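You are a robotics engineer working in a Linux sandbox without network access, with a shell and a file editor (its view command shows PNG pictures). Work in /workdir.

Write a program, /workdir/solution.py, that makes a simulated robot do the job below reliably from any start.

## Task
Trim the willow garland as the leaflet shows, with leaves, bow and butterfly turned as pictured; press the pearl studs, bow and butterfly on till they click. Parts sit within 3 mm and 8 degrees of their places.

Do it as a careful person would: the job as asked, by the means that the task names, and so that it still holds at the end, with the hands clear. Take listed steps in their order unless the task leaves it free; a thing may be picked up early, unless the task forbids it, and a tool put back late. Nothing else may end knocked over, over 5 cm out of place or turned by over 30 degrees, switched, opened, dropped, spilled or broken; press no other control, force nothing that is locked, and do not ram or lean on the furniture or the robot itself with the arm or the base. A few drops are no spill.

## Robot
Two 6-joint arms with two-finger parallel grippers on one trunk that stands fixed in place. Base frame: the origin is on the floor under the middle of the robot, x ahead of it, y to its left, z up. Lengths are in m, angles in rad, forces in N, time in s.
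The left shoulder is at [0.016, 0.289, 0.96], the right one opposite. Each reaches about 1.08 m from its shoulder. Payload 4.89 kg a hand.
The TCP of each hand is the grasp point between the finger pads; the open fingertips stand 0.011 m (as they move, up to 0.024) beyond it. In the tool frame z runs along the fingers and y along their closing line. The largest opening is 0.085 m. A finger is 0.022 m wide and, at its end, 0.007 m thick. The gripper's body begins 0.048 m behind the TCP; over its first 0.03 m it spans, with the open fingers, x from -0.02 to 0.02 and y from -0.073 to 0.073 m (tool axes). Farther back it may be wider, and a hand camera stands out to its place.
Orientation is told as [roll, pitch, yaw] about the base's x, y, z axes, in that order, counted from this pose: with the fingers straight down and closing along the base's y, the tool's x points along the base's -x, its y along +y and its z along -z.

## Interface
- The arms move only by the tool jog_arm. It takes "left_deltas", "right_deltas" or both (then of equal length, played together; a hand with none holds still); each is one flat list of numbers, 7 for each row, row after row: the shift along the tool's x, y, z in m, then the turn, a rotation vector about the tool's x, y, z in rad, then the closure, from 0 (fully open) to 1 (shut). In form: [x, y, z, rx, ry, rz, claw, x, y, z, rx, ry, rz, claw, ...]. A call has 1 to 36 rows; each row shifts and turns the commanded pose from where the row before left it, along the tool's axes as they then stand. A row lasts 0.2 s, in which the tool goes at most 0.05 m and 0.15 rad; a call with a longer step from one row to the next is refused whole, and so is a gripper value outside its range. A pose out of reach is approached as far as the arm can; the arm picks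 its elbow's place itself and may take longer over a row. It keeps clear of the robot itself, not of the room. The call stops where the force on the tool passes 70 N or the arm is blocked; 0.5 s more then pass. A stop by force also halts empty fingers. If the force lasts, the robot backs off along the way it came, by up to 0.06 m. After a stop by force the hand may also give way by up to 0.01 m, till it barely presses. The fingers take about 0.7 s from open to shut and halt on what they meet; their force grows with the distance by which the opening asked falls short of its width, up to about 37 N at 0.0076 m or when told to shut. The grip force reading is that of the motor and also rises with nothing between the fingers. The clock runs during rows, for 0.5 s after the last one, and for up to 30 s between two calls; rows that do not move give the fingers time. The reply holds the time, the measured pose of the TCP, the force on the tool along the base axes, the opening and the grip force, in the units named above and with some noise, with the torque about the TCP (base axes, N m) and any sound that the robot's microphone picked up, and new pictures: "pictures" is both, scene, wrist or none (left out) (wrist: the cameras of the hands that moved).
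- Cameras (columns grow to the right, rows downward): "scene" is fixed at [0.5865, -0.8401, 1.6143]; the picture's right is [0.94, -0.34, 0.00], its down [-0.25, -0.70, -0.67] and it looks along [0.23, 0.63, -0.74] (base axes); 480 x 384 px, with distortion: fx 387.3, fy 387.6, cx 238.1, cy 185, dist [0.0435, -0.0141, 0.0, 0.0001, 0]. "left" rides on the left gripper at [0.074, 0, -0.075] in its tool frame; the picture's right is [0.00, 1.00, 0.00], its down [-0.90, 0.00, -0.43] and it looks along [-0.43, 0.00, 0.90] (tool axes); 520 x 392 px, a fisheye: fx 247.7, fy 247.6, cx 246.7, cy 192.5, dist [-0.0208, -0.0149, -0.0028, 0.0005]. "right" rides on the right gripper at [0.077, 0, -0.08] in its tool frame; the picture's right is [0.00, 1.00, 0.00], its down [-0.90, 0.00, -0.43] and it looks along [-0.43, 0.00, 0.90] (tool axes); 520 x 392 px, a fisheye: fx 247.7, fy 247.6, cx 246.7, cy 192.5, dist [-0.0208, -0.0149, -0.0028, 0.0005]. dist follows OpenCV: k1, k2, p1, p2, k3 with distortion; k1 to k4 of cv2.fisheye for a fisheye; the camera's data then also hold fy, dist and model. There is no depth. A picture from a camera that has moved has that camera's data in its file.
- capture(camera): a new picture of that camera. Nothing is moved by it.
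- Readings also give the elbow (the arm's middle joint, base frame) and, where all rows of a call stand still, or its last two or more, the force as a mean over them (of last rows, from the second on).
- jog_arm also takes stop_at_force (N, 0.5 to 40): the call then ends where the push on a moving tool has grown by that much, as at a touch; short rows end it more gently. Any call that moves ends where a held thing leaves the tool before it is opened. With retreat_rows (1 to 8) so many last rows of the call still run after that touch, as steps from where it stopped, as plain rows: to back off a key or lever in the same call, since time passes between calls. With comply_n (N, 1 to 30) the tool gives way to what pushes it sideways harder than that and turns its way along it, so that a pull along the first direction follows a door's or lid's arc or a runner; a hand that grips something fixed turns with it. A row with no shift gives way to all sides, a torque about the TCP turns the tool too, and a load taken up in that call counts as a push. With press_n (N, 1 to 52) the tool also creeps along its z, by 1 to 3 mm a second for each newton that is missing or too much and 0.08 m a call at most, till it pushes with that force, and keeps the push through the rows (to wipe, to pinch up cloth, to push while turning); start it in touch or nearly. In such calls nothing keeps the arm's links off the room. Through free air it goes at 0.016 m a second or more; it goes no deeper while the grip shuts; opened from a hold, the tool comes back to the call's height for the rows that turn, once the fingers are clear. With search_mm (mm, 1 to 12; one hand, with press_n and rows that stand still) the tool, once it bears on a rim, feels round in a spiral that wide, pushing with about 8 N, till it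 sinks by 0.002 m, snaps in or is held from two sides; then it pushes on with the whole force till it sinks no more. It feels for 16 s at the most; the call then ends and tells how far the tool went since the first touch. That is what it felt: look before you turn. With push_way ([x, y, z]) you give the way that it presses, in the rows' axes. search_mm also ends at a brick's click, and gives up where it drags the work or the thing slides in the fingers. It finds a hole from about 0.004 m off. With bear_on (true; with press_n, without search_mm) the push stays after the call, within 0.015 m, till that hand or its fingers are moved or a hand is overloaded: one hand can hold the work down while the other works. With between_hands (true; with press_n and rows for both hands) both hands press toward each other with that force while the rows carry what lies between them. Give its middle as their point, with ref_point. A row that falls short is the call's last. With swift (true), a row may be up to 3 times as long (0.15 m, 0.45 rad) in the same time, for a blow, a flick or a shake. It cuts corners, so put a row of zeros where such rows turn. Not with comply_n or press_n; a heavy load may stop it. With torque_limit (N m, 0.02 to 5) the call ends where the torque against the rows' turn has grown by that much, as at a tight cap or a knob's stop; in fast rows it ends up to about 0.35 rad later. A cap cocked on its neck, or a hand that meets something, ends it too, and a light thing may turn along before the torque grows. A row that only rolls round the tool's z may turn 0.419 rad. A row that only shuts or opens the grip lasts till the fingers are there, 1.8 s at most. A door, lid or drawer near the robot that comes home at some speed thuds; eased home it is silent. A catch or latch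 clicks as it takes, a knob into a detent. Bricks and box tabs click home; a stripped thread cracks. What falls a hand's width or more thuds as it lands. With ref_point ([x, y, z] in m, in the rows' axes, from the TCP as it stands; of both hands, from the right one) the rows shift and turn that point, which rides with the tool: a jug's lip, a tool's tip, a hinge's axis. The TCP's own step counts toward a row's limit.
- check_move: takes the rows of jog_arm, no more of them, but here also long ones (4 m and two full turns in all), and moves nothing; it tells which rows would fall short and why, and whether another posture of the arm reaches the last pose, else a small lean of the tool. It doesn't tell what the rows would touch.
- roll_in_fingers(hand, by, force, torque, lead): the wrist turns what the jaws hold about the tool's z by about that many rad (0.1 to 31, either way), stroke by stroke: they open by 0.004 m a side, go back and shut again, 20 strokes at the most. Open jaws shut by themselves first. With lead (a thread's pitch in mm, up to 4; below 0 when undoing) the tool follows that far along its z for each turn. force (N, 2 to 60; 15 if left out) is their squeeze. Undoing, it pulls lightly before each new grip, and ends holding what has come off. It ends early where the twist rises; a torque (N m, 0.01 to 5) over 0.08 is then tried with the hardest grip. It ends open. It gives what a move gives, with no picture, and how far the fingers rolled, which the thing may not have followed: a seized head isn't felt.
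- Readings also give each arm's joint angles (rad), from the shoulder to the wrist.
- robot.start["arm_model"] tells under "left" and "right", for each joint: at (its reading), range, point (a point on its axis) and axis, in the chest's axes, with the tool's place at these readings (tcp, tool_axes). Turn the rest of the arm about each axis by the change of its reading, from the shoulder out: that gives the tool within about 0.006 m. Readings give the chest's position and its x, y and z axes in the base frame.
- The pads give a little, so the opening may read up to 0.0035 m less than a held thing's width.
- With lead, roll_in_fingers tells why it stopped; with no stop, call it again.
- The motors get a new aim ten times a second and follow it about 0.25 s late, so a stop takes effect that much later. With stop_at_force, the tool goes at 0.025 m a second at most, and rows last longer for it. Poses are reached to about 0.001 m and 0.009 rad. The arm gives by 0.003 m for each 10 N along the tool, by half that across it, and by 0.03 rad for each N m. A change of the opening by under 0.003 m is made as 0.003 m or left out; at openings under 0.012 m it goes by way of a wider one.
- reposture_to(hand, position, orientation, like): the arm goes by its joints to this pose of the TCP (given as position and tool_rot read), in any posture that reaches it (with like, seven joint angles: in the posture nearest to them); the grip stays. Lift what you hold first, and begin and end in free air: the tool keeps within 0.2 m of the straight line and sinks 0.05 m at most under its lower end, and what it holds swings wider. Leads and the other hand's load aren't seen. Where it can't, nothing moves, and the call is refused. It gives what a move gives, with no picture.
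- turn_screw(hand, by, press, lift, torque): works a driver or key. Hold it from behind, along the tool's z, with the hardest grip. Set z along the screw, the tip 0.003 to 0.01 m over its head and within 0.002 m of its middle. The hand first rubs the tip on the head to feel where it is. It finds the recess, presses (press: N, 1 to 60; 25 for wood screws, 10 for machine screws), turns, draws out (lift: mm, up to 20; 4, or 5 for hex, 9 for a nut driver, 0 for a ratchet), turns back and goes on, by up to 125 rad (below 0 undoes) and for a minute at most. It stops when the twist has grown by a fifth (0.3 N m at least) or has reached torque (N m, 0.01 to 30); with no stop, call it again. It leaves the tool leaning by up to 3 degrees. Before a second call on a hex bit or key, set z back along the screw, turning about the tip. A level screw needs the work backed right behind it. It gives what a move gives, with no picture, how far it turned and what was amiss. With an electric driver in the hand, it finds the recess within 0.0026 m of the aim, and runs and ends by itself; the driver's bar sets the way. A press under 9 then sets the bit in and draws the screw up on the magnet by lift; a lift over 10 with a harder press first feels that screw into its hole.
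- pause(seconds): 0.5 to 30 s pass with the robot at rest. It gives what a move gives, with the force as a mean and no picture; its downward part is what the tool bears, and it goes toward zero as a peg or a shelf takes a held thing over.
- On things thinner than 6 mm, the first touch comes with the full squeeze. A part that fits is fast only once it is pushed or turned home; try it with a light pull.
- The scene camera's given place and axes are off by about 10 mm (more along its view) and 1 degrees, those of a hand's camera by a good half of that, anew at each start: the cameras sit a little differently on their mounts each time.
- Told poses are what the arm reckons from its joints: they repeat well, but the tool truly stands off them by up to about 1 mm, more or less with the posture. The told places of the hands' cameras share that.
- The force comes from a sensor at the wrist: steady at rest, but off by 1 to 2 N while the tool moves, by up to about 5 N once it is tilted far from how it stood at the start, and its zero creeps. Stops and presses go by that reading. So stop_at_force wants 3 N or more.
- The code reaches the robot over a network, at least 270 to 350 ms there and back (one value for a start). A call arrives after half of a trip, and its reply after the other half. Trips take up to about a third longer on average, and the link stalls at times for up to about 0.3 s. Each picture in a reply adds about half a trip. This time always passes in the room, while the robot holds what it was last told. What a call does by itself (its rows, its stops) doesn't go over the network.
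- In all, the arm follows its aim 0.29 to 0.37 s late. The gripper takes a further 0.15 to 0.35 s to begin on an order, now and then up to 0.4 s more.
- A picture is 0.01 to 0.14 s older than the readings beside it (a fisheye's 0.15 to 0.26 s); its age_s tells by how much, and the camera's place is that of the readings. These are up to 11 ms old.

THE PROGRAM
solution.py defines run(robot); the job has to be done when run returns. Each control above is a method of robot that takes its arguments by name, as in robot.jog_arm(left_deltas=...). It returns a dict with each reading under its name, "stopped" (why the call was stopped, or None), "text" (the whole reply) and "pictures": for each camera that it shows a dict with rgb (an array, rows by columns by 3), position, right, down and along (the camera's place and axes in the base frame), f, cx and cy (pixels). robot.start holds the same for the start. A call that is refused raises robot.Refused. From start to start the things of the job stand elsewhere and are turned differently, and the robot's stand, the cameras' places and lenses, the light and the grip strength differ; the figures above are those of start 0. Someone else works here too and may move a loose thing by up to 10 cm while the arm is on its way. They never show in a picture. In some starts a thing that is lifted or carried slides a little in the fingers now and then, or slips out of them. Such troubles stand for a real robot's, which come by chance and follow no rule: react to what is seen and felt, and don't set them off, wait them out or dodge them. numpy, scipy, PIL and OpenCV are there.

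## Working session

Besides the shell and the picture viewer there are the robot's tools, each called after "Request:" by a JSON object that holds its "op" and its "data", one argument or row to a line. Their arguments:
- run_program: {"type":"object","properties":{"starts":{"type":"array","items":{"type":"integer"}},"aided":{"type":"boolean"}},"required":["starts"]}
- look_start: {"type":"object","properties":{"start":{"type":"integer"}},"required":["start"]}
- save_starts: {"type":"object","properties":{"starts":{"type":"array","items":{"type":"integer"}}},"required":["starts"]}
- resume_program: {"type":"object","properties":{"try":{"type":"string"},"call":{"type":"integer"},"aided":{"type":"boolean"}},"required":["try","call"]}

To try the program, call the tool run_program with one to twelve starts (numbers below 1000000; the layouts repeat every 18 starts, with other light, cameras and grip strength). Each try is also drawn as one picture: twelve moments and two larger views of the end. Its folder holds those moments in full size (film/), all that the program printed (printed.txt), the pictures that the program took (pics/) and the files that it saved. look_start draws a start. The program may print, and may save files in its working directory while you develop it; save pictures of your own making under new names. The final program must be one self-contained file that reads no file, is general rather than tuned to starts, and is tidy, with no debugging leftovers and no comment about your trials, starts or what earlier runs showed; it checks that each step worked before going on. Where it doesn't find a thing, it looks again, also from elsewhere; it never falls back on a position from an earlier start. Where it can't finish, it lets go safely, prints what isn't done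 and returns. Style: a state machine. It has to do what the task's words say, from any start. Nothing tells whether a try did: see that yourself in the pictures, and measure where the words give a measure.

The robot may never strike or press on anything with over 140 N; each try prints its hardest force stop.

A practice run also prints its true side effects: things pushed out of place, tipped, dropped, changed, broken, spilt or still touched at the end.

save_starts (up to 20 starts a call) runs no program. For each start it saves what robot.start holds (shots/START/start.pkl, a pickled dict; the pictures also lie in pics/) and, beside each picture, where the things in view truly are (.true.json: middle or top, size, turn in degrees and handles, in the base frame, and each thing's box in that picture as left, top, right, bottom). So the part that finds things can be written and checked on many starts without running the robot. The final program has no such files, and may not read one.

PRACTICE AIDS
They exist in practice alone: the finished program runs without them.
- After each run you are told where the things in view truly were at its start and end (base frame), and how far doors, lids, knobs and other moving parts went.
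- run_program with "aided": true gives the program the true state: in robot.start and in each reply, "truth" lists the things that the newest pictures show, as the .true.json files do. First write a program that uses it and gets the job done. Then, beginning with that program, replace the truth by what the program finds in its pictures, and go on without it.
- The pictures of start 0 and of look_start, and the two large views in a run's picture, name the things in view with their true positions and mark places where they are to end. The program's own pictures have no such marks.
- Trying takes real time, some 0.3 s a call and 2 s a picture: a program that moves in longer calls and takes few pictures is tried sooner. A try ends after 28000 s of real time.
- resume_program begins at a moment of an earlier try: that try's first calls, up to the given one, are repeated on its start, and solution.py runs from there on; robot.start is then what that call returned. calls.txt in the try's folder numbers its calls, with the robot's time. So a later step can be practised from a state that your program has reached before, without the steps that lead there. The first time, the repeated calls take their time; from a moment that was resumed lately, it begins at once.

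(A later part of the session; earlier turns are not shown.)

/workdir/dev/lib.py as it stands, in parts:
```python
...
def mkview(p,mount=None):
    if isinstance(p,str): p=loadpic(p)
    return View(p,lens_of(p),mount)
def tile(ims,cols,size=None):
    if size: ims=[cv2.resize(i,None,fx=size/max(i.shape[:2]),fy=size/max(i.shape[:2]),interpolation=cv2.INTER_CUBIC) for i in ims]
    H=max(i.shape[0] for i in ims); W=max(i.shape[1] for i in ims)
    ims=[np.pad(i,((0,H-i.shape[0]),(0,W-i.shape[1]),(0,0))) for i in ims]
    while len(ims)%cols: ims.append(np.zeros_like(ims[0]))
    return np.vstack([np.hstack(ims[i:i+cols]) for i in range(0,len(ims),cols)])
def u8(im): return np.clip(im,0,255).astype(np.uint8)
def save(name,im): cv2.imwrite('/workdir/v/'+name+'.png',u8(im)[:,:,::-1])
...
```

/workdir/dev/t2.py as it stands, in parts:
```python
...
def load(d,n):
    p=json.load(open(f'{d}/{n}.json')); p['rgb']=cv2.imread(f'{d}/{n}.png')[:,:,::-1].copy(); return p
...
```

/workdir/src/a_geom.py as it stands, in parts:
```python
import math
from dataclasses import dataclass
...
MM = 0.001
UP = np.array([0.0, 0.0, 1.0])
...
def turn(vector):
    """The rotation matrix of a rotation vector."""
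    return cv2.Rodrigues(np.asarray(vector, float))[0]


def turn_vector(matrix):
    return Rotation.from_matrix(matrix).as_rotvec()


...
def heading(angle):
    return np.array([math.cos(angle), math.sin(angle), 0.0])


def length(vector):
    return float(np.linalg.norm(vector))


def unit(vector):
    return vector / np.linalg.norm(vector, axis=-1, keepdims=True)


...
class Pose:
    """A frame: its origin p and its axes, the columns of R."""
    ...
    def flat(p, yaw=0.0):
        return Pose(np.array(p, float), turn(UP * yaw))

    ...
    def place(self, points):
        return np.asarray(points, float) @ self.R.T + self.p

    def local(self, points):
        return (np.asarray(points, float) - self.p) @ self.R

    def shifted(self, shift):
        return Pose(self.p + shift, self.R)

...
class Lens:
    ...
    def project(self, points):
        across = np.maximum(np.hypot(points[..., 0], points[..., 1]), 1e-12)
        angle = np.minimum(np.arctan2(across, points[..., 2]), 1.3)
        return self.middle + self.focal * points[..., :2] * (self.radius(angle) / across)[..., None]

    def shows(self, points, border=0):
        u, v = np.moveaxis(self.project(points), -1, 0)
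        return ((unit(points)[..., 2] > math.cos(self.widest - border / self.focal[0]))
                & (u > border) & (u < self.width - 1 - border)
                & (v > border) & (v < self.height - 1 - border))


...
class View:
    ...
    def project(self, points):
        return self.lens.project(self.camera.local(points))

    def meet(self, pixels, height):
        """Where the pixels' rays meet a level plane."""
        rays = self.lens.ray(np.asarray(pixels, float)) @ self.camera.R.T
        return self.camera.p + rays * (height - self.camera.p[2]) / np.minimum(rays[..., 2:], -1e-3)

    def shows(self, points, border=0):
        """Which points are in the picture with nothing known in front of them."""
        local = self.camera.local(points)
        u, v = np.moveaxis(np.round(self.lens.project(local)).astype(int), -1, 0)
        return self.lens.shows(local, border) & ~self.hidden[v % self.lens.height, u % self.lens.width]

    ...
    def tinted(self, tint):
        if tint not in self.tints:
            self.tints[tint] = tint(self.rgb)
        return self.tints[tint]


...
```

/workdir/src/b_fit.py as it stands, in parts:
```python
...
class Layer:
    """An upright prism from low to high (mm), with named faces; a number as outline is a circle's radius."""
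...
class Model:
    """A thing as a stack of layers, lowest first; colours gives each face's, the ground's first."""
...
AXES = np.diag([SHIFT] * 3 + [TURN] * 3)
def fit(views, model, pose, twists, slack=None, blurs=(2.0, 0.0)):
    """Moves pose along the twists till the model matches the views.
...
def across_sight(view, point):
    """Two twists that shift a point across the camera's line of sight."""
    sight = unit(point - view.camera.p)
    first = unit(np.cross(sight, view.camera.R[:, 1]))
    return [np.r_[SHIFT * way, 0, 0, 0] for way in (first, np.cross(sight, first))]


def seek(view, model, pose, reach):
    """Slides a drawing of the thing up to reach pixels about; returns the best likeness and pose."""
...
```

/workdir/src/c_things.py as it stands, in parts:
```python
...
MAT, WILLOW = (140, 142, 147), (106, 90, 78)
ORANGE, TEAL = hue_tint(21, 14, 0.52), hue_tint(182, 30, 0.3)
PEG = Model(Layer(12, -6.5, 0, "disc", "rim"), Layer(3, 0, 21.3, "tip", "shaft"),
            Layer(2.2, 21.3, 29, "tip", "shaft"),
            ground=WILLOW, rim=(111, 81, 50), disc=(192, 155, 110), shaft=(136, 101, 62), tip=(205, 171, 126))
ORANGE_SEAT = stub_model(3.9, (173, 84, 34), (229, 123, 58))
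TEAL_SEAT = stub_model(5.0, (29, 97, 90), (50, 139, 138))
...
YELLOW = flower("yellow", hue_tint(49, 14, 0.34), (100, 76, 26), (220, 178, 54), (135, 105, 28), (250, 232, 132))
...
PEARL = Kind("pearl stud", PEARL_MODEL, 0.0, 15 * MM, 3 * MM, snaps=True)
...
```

Request:
{"op": "run_program", "data": {
  "starts": [1,2,3,4,5,6,7,8,9,12,13,15],
  "aided": true
}}

```text
start 1: the program ran to its end; ended at 103 s after 31 calls; force stops 0; side effects: none; picture: runs/007_start1/film.png
truly, at the start (base frame, m): willow ring middle [0.808, -0.019, 0.772], turned -84.0 degrees; leaf pair middle [0.626, 0.134, 0.745], turned -72.0 degrees; leaf pair middle [0.603, 0.279, 0.745], turned -83.0 degrees; leaf pair middle [0.691, -0.24, 0.745], turned -66.0 degrees; leaf pair middle [0.718, -0.365, 0.745], turned -73.0 degrees; lace frill middle [0.685, 0.368, 0.745], turned 32.0 degrees; lace frill middle [0.764, -0.491, 0.745], turned -82.0 degrees; pink wooden flower middle [0.702, 0.158, 0.745], turned -62.0 degrees; pink wooden flower middle [0.79, -0.318, 0.745], turned 11.0 degrees; yellow wooden flower middle [0.779, -0.179, 0.745], turned -48.0 degrees; yellow wooden flower middle [0.759, 0.286, 0.745], turned -175.0 degrees; purple wooden flower middle [0.938, -0.231, 0.745], turned -25.0 degrees; purple wooden flower middle [0.665, 0.221, 0.745], turned -17.0 degrees; pearl stud middle [0.812, 0.357, 0.749], turned 13.0 degrees; pearl stud middle [0.919, -0.338, 0.749], turned 164.0 degrees; pearl stud middle [0.846, -0.28, 0.749], turned 140.0 degrees
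truly, at the end (base frame, m): willow ring middle [0.808, -0.019, 0.772], turned -84.0 degrees; leaf pair middle [0.626, 0.134, 0.745], turned -72.0 degrees; leaf pair middle [0.603, 0.279, 0.745], turned -83.0 degrees; leaf pair middle [0.691, -0.24, 0.745], turned -66.0 degrees; leaf pair middle [0.718, -0.365, 0.745], turned -73.0 degrees; lace frill middle [0.685, 0.368, 0.745], turned 32.0 degrees; lace frill middle [0.764, -0.491, 0.745], turned -82.0 degrees; pink wooden flower middle [0.702, 0.158, 0.745], turned -62.0 degrees; pink wooden flower middle [0.79, -0.318, 0.745], turned 11.0 degrees; yellow wooden flower middle [0.779, -0.179, 0.745], turned -48.0 degrees; yellow wooden flower middle [0.759, 0.286, 0.745], turned -175.0 degrees; purple wooden flower middle [0.938, -0.231, 0.745], turned -25.0 degrees; purple wooden flower middle [0.665, 0.221, 0.745], turned -17.0 degrees; pearl stud middle [0.812, 0.357, 0.749], turned 13.0 degrees; pearl stud middle [0.919, -0.338, 0.749], turned 164.0 degrees; pearl stud middle [0.846, -0.28, 0.749], turned 140.0 degrees
t 102.6

start 2: the program ran to its end; ended at 103 s after 31 calls; force stops 0; side effects: none; picture: runs/007_start2/film.png
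truly, at the start (base frame, m): willow ring middle [0.83, -0.059, 0.772], turned -79.0 degrees; leaf pair middle [0.654, 0.11, 0.745], turned -73.0 degrees; leaf pair middle [0.641, 0.261, 0.745], turned 109.0 degrees; leaf pair middle [0.69, -0.214, 0.745], turned 129.0 degrees; leaf pair middle [1.05, -0.465, 0.745], turned 9.0 degrees; lace frill middle [0.894, 0.241, 0.745], turned -140.0 degrees; lace frill middle [0.815, -0.505, 0.745], turned 48.0 degrees; pink wooden flower middle [0.73, 0.115, 0.745], turned -66.0 degrees; pink wooden flower middle [0.979, -0.339, 0.745], turned 10.0 degrees; yellow wooden flower middle [0.848, -0.383, 0.745], turned -4.0 degrees; yellow wooden flower middle [0.816, 0.155, 0.745], turned 13.0 degrees; purple wooden flower middle [0.825, -0.238, 0.745], turned -61.0 degrees; purple wooden flower middle [0.753, 0.369, 0.745], turned 126.0 degrees; pearl stud middle [0.827, 0.278, 0.749], turned -137.0 degrees; pearl stud middle [0.902, -0.437, 0.749], turned 18.0 degrees; pearl stud middle [1.082, -0.297, 0.749], turned 135.0 degrees
truly, at the end (base frame, m): willow ring middle [0.83, -0.059, 0.772], turned -79.0 degrees; leaf pair middle [0.654, 0.11, 0.745], turned -73.0 degrees; leaf pair middle [0.641, 0.261, 0.745], turned 109.0 degrees; leaf pair middle [0.69, -0.214, 0.745], turned 129.0 degrees; leaf pair middle [1.05, -0.465, 0.745], turned 9.0 degrees; lace frill middle [0.894, 0.241, 0.745], turned -140.0 degrees; lace frill middle [0.815, -0.505, 0.745], turned 48.0 degrees; pink wooden flower middle [0.73, 0.115, 0.745], turned -66.0 degrees; pink wooden flower middle [0.979, -0.339, 0.745], turned 10.0 degrees; yellow wooden flower middle [0.848, -0.383, 0.745], turned -4.0 degrees; yellow wooden flower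 middle [0.816, 0.155, 0.745], turned 13.0 degrees; purple wooden flower middle [0.825, -0.238, 0.745], turned -61.0 degrees; purple wooden flower middle [0.753, 0.369, 0.745], turned 126.0 degrees; pearl stud middle [0.827, 0.278, 0.749], turned -137.0 degrees; pearl stud middle [0.902, -0.437, 0.749], turned 18.0 degrees; pearl stud middle [1.082, -0.297, 0.749], turned 135.0 degrees
t 103.1

start 3: the program ran to its end; ended at 102 s after 31 calls; force stops 0; side effects: none; picture: runs/007_start3/film.png
truly, at the start (base frame, m): willow ring middle [0.805, -0.037, 0.772], turned -76.0 degrees; leaf pair middle [0.716, 0.201, 0.745], turned -63.0 degrees; leaf pair middle [0.561, 0.232, 0.745], turned 100.0 degrees; leaf pair middle [0.695, -0.247, 0.745], turned -84.0 degrees; leaf pair middle [0.718, -0.365, 0.745], turned -73.0 degrees; lace frill middle [0.672, 0.337, 0.745], turned 146.0 degrees; lace frill middle [0.827, -0.41, 0.745], turned 132.0 degrees; pink wooden flower middle [0.694, 0.15, 0.745], turned -66.0 degrees; pink wooden flower middle [0.783, -0.306, 0.745], turned 12.0 degrees; yellow wooden flower middle [1.023, -0.3, 0.745], turned -46.0 degrees; yellow wooden flower middle [0.887, 0.313, 0.745], turned -67.0 degrees; purple wooden flower middle [0.954, -0.23, 0.745], turned -5.0 degrees; purple wooden flower middle [0.777, 0.272, 0.745], turned 37.0 degrees; pearl stud middle [0.926, 0.402, 0.749], turned -146.0 degrees; pearl stud middle [0.984, -0.447, 0.749], turned 40.0 degrees; pearl stud middle [0.878, -0.48, 0.749], turned -127.0 degrees
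truly, at the end (base frame, m): willow ring middle [0.805, -0.037, 0.772], turned -76.0 degrees; leaf pair middle [0.716, 0.201, 0.745], turned -63.0 degrees; leaf pair middle [0.561, 0.232, 0.745], turned 100.0 degrees; leaf pair middle [0.695, -0.247, 0.745], turned -84.0 degrees; leaf pair middle [0.718, -0.365, 0.745], turned -73.0 degrees; lace frill middle [0.672, 0.337, 0.745], turned 146.0 degrees; lace frill middle [0.827, -0.41, 0.745], turned 132.0 degrees; pink wooden flower middle [0.694, 0.15, 0.745], turned -66.0 degrees; pink wooden flower middle [0.783, -0.306, 0.745], turned 12.0 degrees; yellow wooden flower middle [1.023, -0.3, 0.745], turned -46.0 degrees; yellow wooden flower middle [0.887, 0.313, 0.745], turned -67.0 degrees; purple wooden flower middle [0.954, -0.23, 0.745], turned -5.0 degrees; purple wooden flower middle [0.777, 0.272, 0.745], turned 37.0 degrees; pearl stud middle [0.926, 0.402, 0.749], turned -146.0 degrees; pearl stud middle [0.984, -0.447, 0.749], turned 40.0 degrees; pearl stud middle [0.878, -0.48, 0.749], turned -127.0 degrees
t 102.2

start 4: the program ran to its end; ended at 105 s after 31 calls; force stops 0; side effects: none; picture: runs/007_start4/film.png
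truly, at the start (base frame, m): willow ring middle [0.794, -0.095, 0.772], turned -79.0 degrees; leaf pair middle [0.614, 0.071, 0.745], turned -81.0 degrees; leaf pair middle [0.583, 0.181, 0.745], turned -156.0 degrees; leaf pair middle [0.728, -0.339, 0.745], turned -66.0 degrees; leaf pair middle [0.737, -0.563, 0.745], turned 136.0 degrees; lace frill middle [0.701, 0.258, 0.745], turned -64.0 degrees; lace frill middle [0.79, -0.452, 0.745], turned -82.0 degrees; pink wooden flower middle [0.694, 0.079, 0.745], turned -66.0 degrees; pink wooden flower middle [0.931, -0.301, 0.745], turned 118.0 degrees; yellow wooden flower middle [0.792, -0.278, 0.745], turned -64.0 degrees; yellow wooden flower middle [0.905, 0.335, 0.745], turned -117.0 degrees; purple wooden flower middle [1.045, -0.405, 0.745], turned -63.0 degrees; purple wooden flower middle [0.726, 0.14, 0.745], turned -51.0 degrees; pearl stud middle [0.824, 0.263, 0.749], turned 120.0 degrees; pearl stud middle [0.955, -0.437, 0.749], turned 100.0 degrees; pearl stud middle [1.014, -0.309, 0.749], turned -161.0 degrees
truly, at the end (base frame, m): willow ring middle [0.794, -0.095, 0.772], turned -79.0 degrees; leaf pair middle [0.614, 0.071, 0.745], turned -81.0 degrees; leaf pair middle [0.583, 0.181, 0.745], turned -156.0 degrees; leaf pair middle [0.728, -0.339, 0.745], turned -66.0 degrees; leaf pair middle [0.737, -0.563, 0.745], turned 136.0 degrees; lace frill middle [0.701, 0.258, 0.745], turned -64.0 degrees; lace frill middle [0.79, -0.452, 0.745], turned -82.0 degrees; pink wooden flower middle [0.694, 0.079, 0.745], turned -66.0 degrees; pink wooden flower middle [0.931, -0.301, 0.745], turned 118.0 degrees; yellow wooden flower middle [0.792, -0.278, 0.745], turned -64.0 degrees;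 yellow wooden flower middle [0.905, 0.335, 0.745], turned -117.0 degrees; purple wooden flower middle [1.045, -0.405, 0.745], turned -63.0 degrees; purple wooden flower middle [0.726, 0.14, 0.745], turned -51.0 degrees; pearl stud middle [0.824, 0.263, 0.749], turned 120.0 degrees; pearl stud middle [0.955, -0.437, 0.749], turned 100.0 degrees; pearl stud middle [1.014, -0.309, 0.749], turned -161.0 degrees
t 104.8

start 5: the program ran to its end; ended at 105 s after 31 calls; force stops 0; side effects: none; picture: runs/007_start5/film.png
truly, at the start (base frame, m): willow ring middle [0.794, -0.113, 0.772], turned -88.0 degrees; leaf pair middle [0.62, 0.057, 0.745], turned -80.0 degrees; leaf pair middle [0.646, 0.281, 0.745], turned -60.0 degrees; leaf pair middle [0.906, -0.518, 0.745], turned 171.0 degrees; leaf pair middle [0.745, -0.482, 0.745], turned 2.0 degrees; lace frill middle [0.924, 0.227, 0.745], turned -146.0 degrees; lace frill middle [1.005, -0.477, 0.745], turned 154.0 degrees; pink wooden flower middle [0.694, 0.079, 0.745], turned -66.0 degrees; pink wooden flower middle [0.807, -0.556, 0.745], turned 153.0 degrees; yellow wooden flower middle [0.66, -0.305, 0.745], turned 112.0 degrees; yellow wooden flower middle [0.795, 0.065, 0.745], turned -25.0 degrees; purple wooden flower middle [0.844, -0.374, 0.745], turned 138.0 degrees; purple wooden flower middle [0.621, 0.199, 0.745], turned 48.0 degrees; pearl stud middle [0.569, 0.278, 0.749], turned -77.0 degrees; pearl stud middle [0.998, -0.276, 0.749], turned -151.0 degrees; pearl stud middle [0.918, -0.326, 0.749], turned 59.0 degrees
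truly, at the end (base frame, m): willow ring middle [0.794, -0.113, 0.772], turned -88.0 degrees; leaf pair middle [0.62, 0.057, 0.745], turned -80.0 degrees; leaf pair middle [0.646, 0.281, 0.745], turned -60.0 degrees; leaf pair middle [0.906, -0.518, 0.745], turned 171.0 degrees; leaf pair middle [0.745, -0.482, 0.745], turned 2.0 degrees; lace frill middle [0.924, 0.227, 0.745], turned -146.0 degrees; lace frill middle [1.005, -0.477, 0.745], turned 154.0 degrees; pink wooden flower middle [0.694, 0.079, 0.745], turned -66.0 degrees; pink wooden flower middle [0.807, -0.556, 0.745], turned 153.0 degrees; yellow wooden flower middle [0.66, -0.305, 0.745], turned 112.0 degrees; yellow wooden flower middle [0.795, 0.065, 0.745], turned -25.0 degrees; purple wooden flower middle [0.844, -0.374, 0.745], turned 138.0 degrees; purple wooden flower middle [0.621, 0.199, 0.745], turned 48.0 degrees; pearl stud middle [0.569, 0.278, 0.749], turned -77.0 degrees; pearl stud middle [0.998, -0.276, 0.749], turned -151.0 degrees; pearl stud middle [0.918, -0.326, 0.749], turned 59.0 degrees
t 104.8

start 6: the program ran to its end; ended at 107 s after 31 calls; force stops 0; side effects: none; picture: runs/007_start6/film.png
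truly, at the start (base frame, m): willow ring middle [0.804, -0.02, 0.772], turned -90.0 degrees; leaf pair middle [0.868, 0.247, 0.745], turned 47.0 degrees; leaf pair middle [0.598, 0.226, 0.745], turned -84.0 degrees; leaf pair middle [0.689, -0.294, 0.745], turned 108.0 degrees; leaf pair middle [0.741, -0.368, 0.745], turned 54.0 degrees; lace frill middle [0.671, 0.331, 0.745], turned -79.0 degrees; lace frill middle [1.028, -0.393, 0.745], turned -137.0 degrees; pink wooden flower middle [0.816, 0.373, 0.745], turned 92.0 degrees; pink wooden flower middle [0.859, -0.309, 0.745], turned -36.0 degrees; yellow wooden flower middle [0.76, -0.217, 0.745], turned -55.0 degrees; yellow wooden flower middle [0.796, 0.146, 0.745], turned -17.0 degrees; purple wooden flower middle [0.96, -0.282, 0.745], turned -20.0 degrees; purple wooden flower middle [0.673, 0.171, 0.745], turned 167.0 degrees; pearl stud middle [0.594, 0.379, 0.749], turned -151.0 degrees; pearl stud middle [0.761, -0.475, 0.749], turned 69.0 degrees; pearl stud middle [0.956, -0.151, 0.749], turned -112.0 degrees
truly, at the end (base frame, m): willow ring middle [0.804, -0.02, 0.772], turned -90.0 degrees; leaf pair middle [0.868, 0.247, 0.745], turned 47.0 degrees; leaf pair middle [0.598, 0.226, 0.745], turned -84.0 degrees; leaf pair middle [0.689, -0.294, 0.745], turned 108.0 degrees; leaf pair middle [0.741, -0.368, 0.745], turned 54.0 degrees; lace frill middle [0.671, 0.331, 0.745], turned -79.0 degrees; lace frill middle [1.028, -0.393, 0.745], turned -137.0 degrees; pink wooden flower middle [0.816, 0.373, 0.745], turned 92.0 degrees; pink wooden flower middle [0.859, -0.309, 0.745], turned -36.0 degrees; yellow wooden flower middle [0.76, -0.217, 0.745], turned -55.0 degrees; yellow wooden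 flower middle [0.796, 0.146, 0.745], turned -17.0 degrees; purple wooden flower middle [0.96, -0.282, 0.745], turned -20.0 degrees; purple wooden flower middle [0.673, 0.171, 0.745], turned 167.0 degrees; pearl stud middle [0.594, 0.379, 0.749], turned -151.0 degrees; pearl stud middle [0.761, -0.475, 0.749], turned 69.0 degrees; pearl stud middle [0.956, -0.151, 0.749], turned -112.0 degrees
t 106.8

start 7: the program ran to its end; ended at 105 s after 31 calls; force stops 0; side effects: none; picture: runs/007_start7/film.png
truly, at the start (base frame, m): willow ring middle [0.794, -0.024, 0.772], turned -79.0 degrees; leaf pair middle [0.626, 0.136, 0.745], turned -68.0 degrees; leaf pair middle [0.596, 0.263, 0.745], turned -84.0 degrees; leaf pair middle [0.695, -0.247, 0.745], turned -84.0 degrees; leaf pair middle [0.905, -0.422, 0.745], turned -141.0 degrees; lace frill middle [0.743, 0.415, 0.745], turned 106.0 degrees; lace frill middle [0.771, -0.436, 0.745], turned -68.0 degrees; pink wooden flower middle [0.673, 0.187, 0.745], turned -79.0 degrees; pink wooden flower middle [0.829, -0.318, 0.745], turned 15.0 degrees; yellow wooden flower middle [0.969, -0.229, 0.745], turned -23.0 degrees; yellow wooden flower middle [0.875, 0.197, 0.745], turned -131.0 degrees; purple wooden flower middle [0.809, -0.169, 0.745], turned -43.0 degrees; purple wooden flower middle [0.925, 0.305, 0.745], turned 142.0 degrees; pearl stud middle [0.92, 0.228, 0.749], turned -131.0 degrees; pearl stud middle [1.002, -0.294, 0.749], turned -112.0 degrees; pearl stud middle [0.929, -0.279, 0.749], turned 143.0 degrees
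truly, at the end (base frame, m): willow ring middle [0.794, -0.024, 0.772], turned -79.0 degrees; leaf pair middle [0.626, 0.136, 0.745], turned -68.0 degrees; leaf pair middle [0.596, 0.263, 0.745], turned -84.0 degrees; leaf pair middle [0.695, -0.247, 0.745], turned -84.0 degrees; leaf pair middle [0.905, -0.422, 0.745], turned -141.0 degrees; lace frill middle [0.743, 0.415, 0.745], turned 106.0 degrees; lace frill middle [0.771, -0.436, 0.745], turned -68.0 degrees; pink wooden flower middle [0.673, 0.187, 0.745], turned -79.0 degrees; pink wooden flower middle [0.829, -0.318, 0.745], turned 15.0 degrees; yellow wooden flower middle [0.969, -0.229, 0.745], turned -23.0 degrees; yellow wooden flower middle [0.875, 0.197, 0.745], turned -131.0 degrees; purple wooden flower middle [0.809, -0.169, 0.745], turned -43.0 degrees; purple wooden flower middle [0.925, 0.305, 0.745], turned 142.0 degrees; pearl stud middle [0.92, 0.228, 0.749], turned -131.0 degrees; pearl stud middle [1.002, -0.294, 0.749], turned -112.0 degrees; pearl stud middle [0.929, -0.279, 0.749], turned 143.0 degrees
t 104.5

start 8: the program ran to its end; ended at 104 s after 31 calls; force stops 0; side effects: none; picture: runs/007_start8/film.png
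truly, at the start (base frame, m): willow ring middle [0.801, -0.024, 0.772], turned -81.0 degrees; leaf pair middle [0.63, 0.373, 0.745], turned 48.0 degrees; leaf pair middle [0.59, 0.274, 0.745], turned -80.0 degrees; leaf pair middle [0.695, -0.247, 0.745], turned -84.0 degrees; leaf pair middle [0.736, -0.379, 0.745], turned -85.0 degrees; lace frill middle [0.703, 0.321, 0.745], turned -68.0 degrees; lace frill middle [0.785, -0.497, 0.745], turned 50.0 degrees; pink wooden flower middle [0.667, 0.131, 0.745], turned -80.0 degrees; pink wooden flower middle [0.809, -0.338, 0.745], turned 46.0 degrees; yellow wooden flower middle [1.065, -0.369, 0.745], turned 122.0 degrees; yellow wooden flower middle [0.932, 0.306, 0.745], turned 88.0 degrees; purple wooden flower middle [0.921, -0.228, 0.745], turned 155.0 degrees; purple wooden flower middle [0.683, 0.234, 0.745], turned -32.0 degrees; pearl stud middle [0.898, 0.246, 0.749], turned -76.0 degrees; pearl stud middle [0.722, -0.456, 0.749], turned -10.0 degrees; pearl stud middle [0.88, -0.444, 0.749], turned -43.0 degrees
truly, at the end (base frame, m): willow ring middle [0.801, -0.024, 0.772], turned -81.0 degrees; leaf pair middle [0.63, 0.373, 0.745], turned 48.0 degrees; leaf pair middle [0.59, 0.274, 0.745], turned -80.0 degrees; leaf pair middle [0.695, -0.247, 0.745], turned -84.0 degrees; leaf pair middle [0.736, -0.379, 0.745], turned -85.0 degrees; lace frill middle [0.703, 0.321, 0.745], turned -68.0 degrees; lace frill middle [0.785, -0.497, 0.745], turned 50.0 degrees; pink wooden flower middle [0.667, 0.131, 0.745], turned -80.0 degrees; pink wooden flower middle [0.809, -0.338, 0.745], turned 46.0 degrees; yellow wooden flower middle [1.065, -0.369, 0.745], turned 122.0 degrees; yellow wooden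 flower middle [0.932, 0.306, 0.745], turned 88.0 degrees; purple wooden flower middle [0.921, -0.228, 0.745], turned 155.0 degrees; purple wooden flower middle [0.683, 0.234, 0.745], turned -32.0 degrees; pearl stud middle [0.898, 0.246, 0.749], turned -76.0 degrees; pearl stud middle [0.722, -0.456, 0.749], turned -10.0 degrees; pearl stud middle [0.88, -0.444, 0.749], turned -43.0 degrees
t 104.3

start 9: the program ran to its end; ended at 103 s after 31 calls; force stops 0; side effects: none; picture: runs/007_start9/film.png
truly, at the start (base frame, m): willow ring middle [0.794, -0.026, 0.772], turned -80.0 degrees; leaf pair middle [0.624, 0.136, 0.745], turned -72.0 degrees; leaf pair middle [0.619, 0.263, 0.745], turned -83.0 degrees; leaf pair middle [0.695, -0.247, 0.745], turned -84.0 degrees; leaf pair middle [0.728, -0.395, 0.745], turned -100.0 degrees; lace frill middle [0.654, 0.365, 0.745], turned 46.0 degrees; lace frill middle [0.824, -0.483, 0.745], turned 125.0 degrees; pink wooden flower middle [0.69, 0.194, 0.745], turned -136.0 degrees; pink wooden flower middle [1.02, -0.335, 0.745], turned 102.0 degrees; yellow wooden flower middle [0.851, -0.296, 0.745], turned -177.0 degrees; yellow wooden flower middle [0.9, 0.264, 0.745], turned -54.0 degrees; purple wooden flower middle [0.997, -0.223, 0.745], turned 63.0 degrees; purple wooden flower middle [0.927, 0.361, 0.745], turned -52.0 degrees; pearl stud middle [0.86, 0.301, 0.749], turned 30.0 degrees; pearl stud middle [0.906, -0.266, 0.749], turned 68.0 degrees; pearl stud middle [0.861, -0.416, 0.749], turned 157.0 degrees
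truly, at the end (base frame, m): willow ring middle [0.794, -0.026, 0.772], turned -80.0 degrees; leaf pair middle [0.624, 0.136, 0.745], turned -72.0 degrees; leaf pair middle [0.619, 0.263, 0.745], turned -83.0 degrees; leaf pair middle [0.695, -0.247, 0.745], turned -84.0 degrees; leaf pair middle [0.728, -0.395, 0.745], turned -100.0 degrees; lace frill middle [0.654, 0.365, 0.745], turned 46.0 degrees; lace frill middle [0.824, -0.483, 0.745], turned 125.0 degrees; pink wooden flower middle [0.69, 0.194, 0.745], turned -136.0 degrees; pink wooden flower middle [1.02, -0.335, 0.745], turned 102.0 degrees; yellow wooden flower middle [0.851, -0.296, 0.745], turned -177.0 degrees; yellow wooden flower middle [0.9, 0.264, 0.745], turned -54.0 degrees; purple wooden flower middle [0.997, -0.223, 0.745], turned 63.0 degrees; purple wooden flower middle [0.927, 0.361, 0.745], turned -52.0 degrees; pearl stud middle [0.86, 0.301, 0.749], turned 30.0 degrees; pearl stud middle [0.906, -0.266, 0.749], turned 68.0 degrees; pearl stud middle [0.861, -0.416, 0.749], turned 157.0 degrees
t 102.6

start 12: the program ran to its end; ended at 105 s after 31 calls; force stops 0; side effects: none; picture: runs/007_start12/film.png
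truly, at the start (base frame, m): willow ring middle [0.801, -0.093, 0.772], turned -77.0 degrees; leaf pair middle [0.631, 0.063, 0.745], turned -78.0 degrees; leaf pair middle [0.59, 0.188, 0.745], turned -88.0 degrees; leaf pair middle [1.079, -0.477, 0.745], turned -74.0 degrees; leaf pair middle [0.729, -0.435, 0.745], turned -59.0 degrees; lace frill middle [0.704, 0.29, 0.745], turned -102.0 degrees; lace frill middle [0.771, -0.563, 0.745], turned 25.0 degrees; pink wooden flower middle [0.568, 0.303, 0.745], turned -57.0 degrees; pink wooden flower middle [0.689, -0.319, 0.745], turned 62.0 degrees; yellow wooden flower middle [0.909, -0.338, 0.745], turned -56.0 degrees; yellow wooden flower middle [0.959, 0.249, 0.745], turned -46.0 degrees; purple wooden flower middle [1.019, -0.385, 0.745], turned 144.0 degrees; purple wooden flower middle [0.667, 0.145, 0.745], turned -29.0 degrees; pearl stud middle [0.872, 0.255, 0.749], turned 179.0 degrees; pearl stud middle [0.929, -0.484, 0.749], turned -92.0 degrees; pearl stud middle [0.738, -0.37, 0.749], turned 154.0 degrees
truly, at the end (base frame, m): willow ring middle [0.801, -0.093, 0.772], turned -77.0 degrees; leaf pair middle [0.631, 0.063, 0.745], turned -78.0 degrees; leaf pair middle [0.59, 0.188, 0.745], turned -88.0 degrees; leaf pair middle [1.079, -0.477, 0.745], turned -74.0 degrees; leaf pair middle [0.729, -0.435, 0.745], turned -59.0 degrees; lace frill middle [0.704, 0.29, 0.745], turned -102.0 degrees; lace frill middle [0.771, -0.563, 0.745], turned 25.0 degrees; pink wooden flower middle [0.568, 0.303, 0.745], turned -57.0 degrees; pink wooden flower middle [0.689, -0.319, 0.745], turned 62.0 degrees; yellow wooden flower middle [0.909, -0.338, 0.745], turned -56.0 degrees; yellow wooden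 flower middle [0.959, 0.249, 0.745], turned -46.0 degrees; purple wooden flower middle [1.019, -0.385, 0.745], turned 144.0 degrees; purple wooden flower middle [0.667, 0.145, 0.745], turned -29.0 degrees; pearl stud middle [0.872, 0.255, 0.749], turned 179.0 degrees; pearl stud middle [0.929, -0.484, 0.749], turned -92.0 degrees; pearl stud middle [0.738, -0.37, 0.749], turned 154.0 degrees
t 105.0

start 13: the program ran to its end; ended at 105 s after 31 calls; force stops 0; side effects: none; picture: runs/007_start13/film.png
truly, at the start (base frame, m): willow ring middle [0.794, -0.024, 0.772], turned -79.0 degrees; leaf pair middle [0.592, 0.147, 0.745], turned 101.0 degrees; leaf pair middle [0.562, 0.267, 0.745], turned 89.0 degrees; leaf pair middle [0.695, -0.247, 0.745], turned -84.0 degrees; leaf pair middle [0.728, -0.398, 0.745], turned -78.0 degrees; lace frill middle [0.671, 0.331, 0.745], turned -79.0 degrees; lace frill middle [1.008, -0.431, 0.745], turned 159.0 degrees; pink wooden flower middle [0.727, 0.181, 0.745], turned -61.0 degrees; pink wooden flower middle [0.8, -0.335, 0.745], turned -71.0 degrees; yellow wooden flower middle [0.87, -0.162, 0.745], turned -19.0 degrees; yellow wooden flower middle [0.897, 0.303, 0.745], turned -139.0 degrees; purple wooden flower middle [0.857, -0.271, 0.745], turned -1.0 degrees; purple wooden flower middle [0.649, 0.227, 0.745], turned -11.0 degrees; pearl stud middle [0.814, 0.347, 0.749], turned -12.0 degrees; pearl stud middle [0.999, -0.26, 0.749], turned 40.0 degrees; pearl stud middle [0.9, -0.227, 0.749], turned 148.0 degrees
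truly, at the end (base frame, m): willow ring middle [0.794, -0.024, 0.772], turned -79.0 degrees; leaf pair middle [0.592, 0.147, 0.745], turned 101.0 degrees; leaf pair middle [0.562, 0.267, 0.745], turned 89.0 degrees; leaf pair middle [0.695, -0.247, 0.745], turned -84.0 degrees; leaf pair middle [0.728, -0.398, 0.745], turned -78.0 degrees; lace frill middle [0.671, 0.331, 0.745], turned -79.0 degrees; lace frill middle [1.008, -0.431, 0.745], turned 159.0 degrees; pink wooden flower middle [0.727, 0.181, 0.745], turned -61.0 degrees; pink wooden flower middle [0.8, -0.335, 0.745], turned -71.0 degrees; yellow wooden flower middle [0.87, -0.162, 0.745], turned -19.0 degrees; yellow wooden flower middle [0.897, 0.303, 0.745], turned -139.0 degrees; purple wooden flower middle [0.857, -0.271, 0.745], turned -1.0 degrees; purple wooden flower middle [0.649, 0.227, 0.745], turned -11.0 degrees; pearl stud middle [0.814, 0.347, 0.749], turned -12.0 degrees; pearl stud middle [0.999, -0.26, 0.749], turned 40.0 degrees; pearl stud middle [0.9, -0.227, 0.749], turned 148.0 degrees
t 104.7

start 15: the program ran to its end; ended at 104 s after 31 calls; force stops 0; side effects: none; picture: runs/007_start15/film.png
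truly, at the start (base frame, m): willow ring middle [0.83, -0.059, 0.772], turned -79.0 degrees; leaf pair middle [0.654, 0.11, 0.745], turned -73.0 degrees; leaf pair middle [0.632, 0.258, 0.745], turned 64.0 degrees; leaf pair middle [0.762, -0.344, 0.745], turned -83.0 degrees; leaf pair middle [0.786, -0.494, 0.745], turned -40.0 degrees; lace frill middle [0.764, 0.335, 0.745], turned -136.0 degrees; lace frill middle [0.886, -0.407, 0.745], turned -112.0 degrees; pink wooden flower middle [0.73, 0.115, 0.745], turned -66.0 degrees; pink wooden flower middle [1.018, -0.376, 0.745], turned 32.0 degrees; yellow wooden flower middle [0.885, -0.197, 0.745], turned -35.0 degrees; yellow wooden flower middle [0.841, 0.149, 0.745], turned 5.0 degrees; purple wooden flower middle [0.939, -0.264, 0.745], turned -48.0 degrees; purple wooden flower middle [0.745, 0.218, 0.745], turned -23.0 degrees; pearl stud middle [0.908, 0.364, 0.749], turned -103.0 degrees; pearl stud middle [1.077, -0.295, 0.749], turned -46.0 degrees; pearl stud middle [0.697, -0.236, 0.749], turned 98.0 degrees
truly, at the end (base frame, m): willow ring middle [0.83, -0.059, 0.772], turned -79.0 degrees; leaf pair middle [0.654, 0.11, 0.745], turned -73.0 degrees; leaf pair middle [0.632, 0.258, 0.745], turned 64.0 degrees; leaf pair middle [0.762, -0.344, 0.745], turned -83.0 degrees; leaf pair middle [0.786, -0.494, 0.745], turned -40.0 degrees; lace frill middle [0.764, 0.335, 0.745], turned -136.0 degrees; lace frill middle [0.886, -0.407, 0.745], turned -112.0 degrees; pink wooden flower middle [0.73, 0.115, 0.745], turned -66.0 degrees; pink wooden flower middle [1.018, -0.376, 0.745], turned 32.0 degrees; yellow wooden flower middle [0.885, -0.197, 0.745], turned -35.0 degrees; yellow wooden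 flower middle [0.841, 0.149, 0.745], turned 5.0 degrees; purple wooden flower middle [0.939, -0.264, 0.745], turned -48.0 degrees; purple wooden flower middle [0.745, 0.218, 0.745], turned -23.0 degrees; pearl stud middle [0.908, 0.364, 0.749], turned -103.0 degrees; pearl stud middle [1.077, -0.295, 0.749], turned -46.0 degrees; pearl stud middle [0.697, -0.236, 0.749], turned 98.0 degrees
t 103.6
```

```bash
cd /workdir; ls -la --time-style=full-iso runs/*/log.pkl; cat runs/00[7-9]*/printed.txt runs/01*/printed.txt
```

```text
-rw-r--r-- 1 agent agent 12902129 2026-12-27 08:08:54.092230557 +0000 runs/002_start0/log.pkl
-rw-r--r-- 1 agent agent  4991687 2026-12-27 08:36:50.852655970 +0000 runs/003_start0/log.pkl
-rw-r--r-- 1 agent agent 26403623 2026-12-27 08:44:07.348319691 +0000 runs/004_start0/log.pkl
-rw-r--r-- 1 agent agent 19579449 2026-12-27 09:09:46.324384602 +0000 runs/005_start0/log.pkl
-rw-r--r-- 1 agent agent 31816441 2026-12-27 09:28:43.436432564 +0000 runs/006_start0/log.pkl
-rw-r--r-- 1 agent agent 17855405 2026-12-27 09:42:37.532467744 +0000 runs/007_start1/log.pkl
-rw-r--r-- 1 agent agent 17855405 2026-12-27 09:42:09.632466568 +0000 runs/007_start12/log.pkl
-rw-r--r-- 1 agent agent 17855405 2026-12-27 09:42:53.716468427 +0000 runs/007_start13/log.pkl
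-rw-r--r-- 1 agent agent 17855405 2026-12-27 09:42:07.852466492 +0000 runs/007_start15/log.pkl
-rw-r--r-- 1 agent agent 17855405 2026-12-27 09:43:13.448469259 +0000 runs/007_start2/log.pkl
-rw-r--r-- 1 agent agent 17855405 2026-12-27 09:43:17.124469414 +0000 runs/007_start3/log.pkl
-rw-r--r-- 1 agent agent 17855405 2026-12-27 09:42:04.528466352 +0000 runs/007_start4/log.pkl
-rw-r--r-- 1 agent agent 17855405 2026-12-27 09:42:40.248467859 +0000 runs/007_start5/log.pkl
-rw-r--r-- 1 agent agent 17855405 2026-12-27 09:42:02.984466287 +0000 runs/007_start6/log.pkl
-rw-r--r-- 1 agent agent 17855405 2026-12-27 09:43:22.344469634 +0000 runs/007_start7/log.pkl
-rw-r--r-- 1 agent agent 17855405 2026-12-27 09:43:18.184469459 +0000 runs/007_start8/log.pkl
-rw-r--r-- 1 agent agent 17855405 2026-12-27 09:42:40.100467853 +0000 runs/007_start9/log.pkl
t 102.6
t 105.0
t 104.7
t 103.6
t 103.1
t 102.2
t 104.8
t 104.8
t 106.8
t 104.5
t 104.3
t 102.6cat: 'runs/01*/printed.txt': No such file or directory
```

```bash
cd /workdir; cat > src/e_see.py <<'E'


# ---------------------------------------------------------------- the ring

RING_RADIUS, SEAT_HEIGHT = 0.1048, 0.034


def seat_on(ring, seat):
    """A seat's frame: on top of its disc, with x pointing out from the ring's middle."""
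    angle = seat * math.pi / 4
    return ring @ Pose.flat(RING_RADIUS * heading(angle), angle)


@functools.cache
def seat_model(seat, stack):
    """What shows best of a seat with these parts on it, in the seat's frame."""
    if not stack:
        return {0: ORANGE_SEAT, 4: TEAL_SEAT}.get(seat, PEG)
    layers, colours, base = [], {"ground": WILLOW}, 0.0
    for kind in stack:
        if kind is not PEARL:
            layers, colours = [], {"ground": WILLOW}
        for layer in kind.model.layers:
            names = [face and kind.name + face for face in (layer.top, layer.side)]
            layers.append(Layer(layer.outline, base + layer.low, base + layer.high, *names))
        colours.update({kind.name + face: kind.model.colours[face] for face in kind.model.faces[1:]})
        base += kind.model.height / MM
    if not stack[-1].snaps:
        layers += [dataclasses.replace(layer, low=max(layer.low, base)) for layer in PEG.layers[1:]]
        colours.update({face: PEG.colours[face] for face in ("shaft", "tip")})
    return Model(*layers, **colours)


def blob_middles(evidence):
    count, _, stats, middles = cv2.connectedComponentsWithStats((evidence > 0.5).astype(np.uint8))
    return middles[1:][stats[1:, cv2.CC_STAT_AREA] > 25]


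class Garland:
    """The ring and the parts that are on it."""

    def __init__(self):
        self.pose = None
        self.stacks = [()] * 8

    @property
    def table(self):
        return self.pose.p[2] - SEAT_HEIGHT

    def place_on(self, seat, level=None):
        """Where a part belongs that goes on this seat next, or at a level of its stack."""
        return seat_on(self.pose, seat).shifted(UP * sum(kind.model.height for kind in self.stacks[seat][:level]))

    def sightings(self, view, ring, reach, exact=True):
        """The pixels of the seats that show in a view near where they should, by seat."""
        found = {}
        for seat, stack in enumerate(self.stacks):
            model, pose = seat_model(seat, stack), seat_on(ring, seat)
            core = pose.place([[x, y, z] for x in (-0.009, 0.009) for y in (-0.009, 0.009)
                               for z in (0.0, model.height)])
            if not view.shows(core, 4).all() or unit(view.camera.p - pose.p)[2] < 0.5:
                continue
            likeness, pose = seek(view, model, pose, reach)
            if likeness < 0.4:
                continue
            if exact:
                twists = across_sight(view, pose.p) + ([AXES[5]] if stack else [])
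                pose, _ = fit([view], model, pose, twists, blurs=(1.0, 0.0))
            found[seat] = view.project(pose.p)
        return found

    def discover(self, view):
        """The ring's pose from a view of its orange and teal seats, or None."""
        best, most = None, 4
        for orange, teal in itertools.product(*[blob_middles(view.tinted(tint) * ~view.hidden)
                                                for tint in (ORANGE, TEAL)]):
            ends = view.meet([orange, teal], view.camera.p[2] - 1.0) - view.camera.p
            drop = 2 * RING_RADIUS / max(length(ends[0] - ends[1]), 1e-6)
            ring = Pose.flat(view.camera.p + drop * ends.mean(axis=0), math.atan2(*(ends[0] - ends[1])[1::-1]))
            expected, slack = (self.pose.p[2], 0.035) if self.pose else (view.camera.p[2] - 0.3, 0.15)
            if abs(ring.p[2] - expected) > slack:
                continue
            if self.pose:
                ring = Pose.flat(view.meet([orange, teal], expected).mean(axis=0), ring.yaw)
            ring, agreed = self.matched(view, ring, self.sightings(view, ring, 10, exact=False), 2.5)
            if len(agreed) > most:
                best, most = ring, len(agreed)
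        return best

    @staticmethod
    def matched(view, ring, found, tolerance, favourite=None):
        """The ring shifted and turned to fit the sightings, and the seats that agree with it."""
        if len(found) < 2:
            return ring, []
        seats = list(found)
        weights = np.array([[2.0 if seat == favourite else 1.0] for seat in seats])

        def moved(x):
            return ring.moved(np.array([x[0], x[1], 0, 0, 0, x[2]]))

        def misses(x):
            return view.project([seat_on(moved(x), seat).p for seat in seats]) - [found[seat] for seat in seats]

        x = np.zeros(3)
        for scale in (3.0, 0.7):
            x = least_squares(lambda x: (weights * misses(x)).ravel(), x, loss="cauchy", f_scale=scale,
                              x_scale=MM).x
        return moved(x), [seat for seat, miss in zip(seats, misses(x)) if length(miss) < tolerance]

    def follow(self, view, favourite=None):
        """Measures the ring anew near where it was; tells whether the view showed it."""
        for reach in (12, 32):
            found = self.sightings(view, self.pose, reach)
            ring, agreed = self.matched(view, self.pose, found, 1.6, favourite)
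            if len(agreed) >= max(3, 0.6 * len(found)):
                self.pose = ring
                return True
        return False


def adjusted(views, sightings, mount, ring):
    """The camera's mount and the ring's pose that best explain the seats' pixels, and the misses left."""
    pixels = np.array([pixel for found in sightings for pixel in found.values()])

    def unpack(x):
        return Pose(x[:3], turn(x[3:6])), ring.moved(np.array([*x[6:9], 0, 0, x[9]]))

    def misses(x):
        new_mount, new_ring = unpack(x)
        seats = np.array([seat_on(new_ring, seat).p for seat in range(8)])
        return np.concatenate([view.lens.project((view.told @ new_mount).local(seats[list(found)]))
                               for view, found in zip(views, sightings)]) - pixels

    x = np.r_[mount.p, turn_vector(mount.R), np.zeros(4)]
    for scale in (4.0, 0.5):
        x = least_squares(lambda x: np.r_[misses(x).ravel(), 10 * x[:6]], x, loss="cauchy", f_scale=scale,
                          x_scale=MM).x
    return *unpack(x), np.linalg.norm(misses(x), axis=1)


def calibrated(garland, views):
    """A hand camera's true mount and the ring's pose from views all round it; None if they disagree."""
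    mount, ring, sightings = Pose.flat([0, 0, 0]), garland.pose, []
    for view in views:
        view.camera = view.told @ mount
        start = garland.discover(view) or ring
        sightings.append(garland.sightings(view, start, 10 if start is not ring else 28, exact=False))
        if sum(map(len, sightings)) >= 4:
            mount, ring, _ = adjusted(views, sightings, mount, ring)
    for view in views:
        view.camera = view.told @ mount
    sightings = [garland.sightings(view, ring, 4) for view in views]
    if min(map(len, sightings)) < 3:
        return None
    mount, ring, misses = adjusted(views, sightings, mount, ring)
    return (mount, ring) if np.percentile(misses, 80) < 1.0 else None


# ---------------------------------------------------------------- loose parts

@dataclass(eq=False)
class Part:
    kind: Kind
    pose: Pose


class Plan:
    """A view redrawn from straight above, as if everything lay at one height."""
    STEP = 1.5 * MM

    def __init__(self, view, height):
        reach = 1.3 * (view.camera.p[2] - height)
        axis = np.arange(-reach, reach, self.STEP)
        x, y = np.meshgrid(view.camera.p[0] + axis, view.camera.p[1] + axis)
        self.points = np.dstack([x, y, np.full(x.shape, height)])
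        self.pixels = view.project(self.points).astype(np.float32)
        self.shown = view.shows(self.points, 3) & (np.hypot(*np.meshgrid(axis, axis)) < reach)

    def redraw(self, image):
        return cv2.remap(image, self.pixels, None, cv2.INTER_LINEAR, borderMode=cv2.BORDER_REPLICATE)

    def spots(self, evidence, radius):
        """The places where a patch of about that radius stands out."""
        evidence, size = self.redraw(evidence), round(2.2 * radius / self.STEP) | 1
        evidence = cv2.blur(evidence, (3, 3))
        evidence = cv2.morphologyEx(evidence, cv2.MORPH_TOPHAT, np.ones((size, size), np.uint8)) * self.shown
        evidence = cv2.blur(cv2.blur(np.minimum(evidence, 1), (size // 2 | 1,) * 2), (size // 2 | 1,) * 2)
        peaks = (evidence == cv2.dilate(evidence, np.ones((size, size), np.uint8))) & (evidence > 0.14)
        return self.points[peaks & self.shown]


def measured(views, kind, pose, axes=(0, 1, 5)):
    """A part's pose fitted along some axes, and how like it the poorest view is."""
    axes = [axis for axis in axes if kind.period or axis != 5]
    pose, patches = fit(views, kind.model, pose, AXES[axes], blurs=(1.2, 0.0))
    return pose, min(patch.likeness(pose) for patch in patches)


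def recognised(view, kind, point, slack):
    """The upright part of that kind that a view shows within slack of a point, or None."""
    reach = math.ceil(slack * view.lens.focal[0] / length(point - view.camera.p))
    count = max(1, math.ceil(kind.period / 0.3), 2 * (kind.period > 0))
    likeness, pose = max((seek(view, kind.model, Pose.flat(point, kind.period * k / count), reach)
                          for k in range(count)), key=lambda found: found[0])
    if likeness < 0.5:
        return None
    pose, likeness = measured([view], kind, pose)
    outline = pose.place(kind.model.hull * [0.6, 0.6, 1])
    recognised.likeness = likeness
    return pose if likeness > 0.5 and view.shows(outline).mean() > 0.85 else None
E
sed -i 's/^import math$/import dataclasses\nimport functools\nimport itertools\nimport math/' src/a_geom.py
cat >> dev/lib.py <<'E'
def loadrun(d):
    out=[]
    for e in pickle.load(open(d+'/log.pkl','rb')):
        v=mkview(e['pic']); v.hidden=np.unpackbits(e['hidden'])[:v.hidden.size].reshape(v.hidden.shape)>0; v.tag=e['tag']; v.hand=e['hand']; out.append(v)
    return out
def truth(n): return json.load(open(f'/workdir/shots/{n%18}/pics/000_scene.true.json'))['things']
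E
cat > dev/t11.py <<'E'
exec(open('/workdir/dev/lib.py').read())
res={}
for n in map(int,sys.argv[1:]):
    V=loadrun(f'runs/007_start{n}'); T=[t for t in truth(n) if 'ring' in t['name']][0]
    g=Garland(); t0=time.time(); g.pose=g.discover(V[2]); t1=time.time()
    if g.pose is None: print(n,'no ring'); continue
    print(n,'first',(g.pose.p-[*T['centre'][:2],0.774])*1000,'%.1fs'%(t1-t0))
    for h in ('right','left'):
        vs=[v for v in V if v.tag=='ring' and v.hand==h]; t0=time.time()
        r=calibrated(g,vs)
        if r is None: print('  failed',h); continue
        m,ring=r; res[n,h]=(m.p,m.R,ring.p,ring.R); t1=time.time()
        S=[g.sightings(v,ring,4) for v in vs]; _,_,e=adjusted(vs,S,m,ring)
        sub=[]
        for idx in ((0,1,2,4,6,7),(0,2,3,4,5,6),(1,3,4,5,7)):
            m2,r2,_=adjusted([vs[i] for i in idx],[S[i] for i in idx],m,ring); sub.append(np.round((r2.p-ring.p)[2]*1000,2))
        print('  ',h,'mount',np.round(m.p*1000,1),np.round(turn_vector(m.R)*1000,1),'ring',np.round((ring.p-[*T['centre'][:2],0.774])*1000,2),'yaw %.2f'%(math.degrees(ring.yaw)-T['yaw']-90),'n',len(e),'miss',np.round(np.percentile(e,[50,80,100]),2),'%.1fs'%(t1-t0),np.array(sub))
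pickle.dump(res,open('dev/cal_%s.pkl'%sys.argv[1],'wb'))
E
export OMP_NUM_THREADS=1 OPENBLAS_NUM_THREADS=1; python dev/t11.py 1 2 3 4 5 6 > /tmp/a.txt & python dev/t11.py 7 8 9 12 13 15 > /tmp/b.txt; wait; cat /tmp/a.txt /tmp/b.txt
```

```text
1 no ring
2 no ring
3 no ring
4 no ring
5 no ring
6 no ring
7 no ring
8 no ring
9 no ring
12 no ring
13 no ring
15 no ring
```

```bash
cd /workdir; cat > dev/t12.py <<'E'
exec(open('/workdir/dev/lib.py').read())
V=loadrun(sys.argv[1])
ims=[]
for i in map(int,sys.argv[2:]):
    v=V[i]; ims.append(u8(v.rgb*(1-0.5*v.hidden[...,None])))
save('a',tile(ims,3))
v=V[2]; ims=[u8(v.rgb),u8(255*np.dstack([v.tinted(ORANGE),v.tinted(TEAL),v.tinted(YELLOW.model.tint)]))]
save('b',tile(ims,2))
E
python dev/t12.py runs/007_start2 0 1 2 11 12 13 25 26 27
```

```text
(no output)
```

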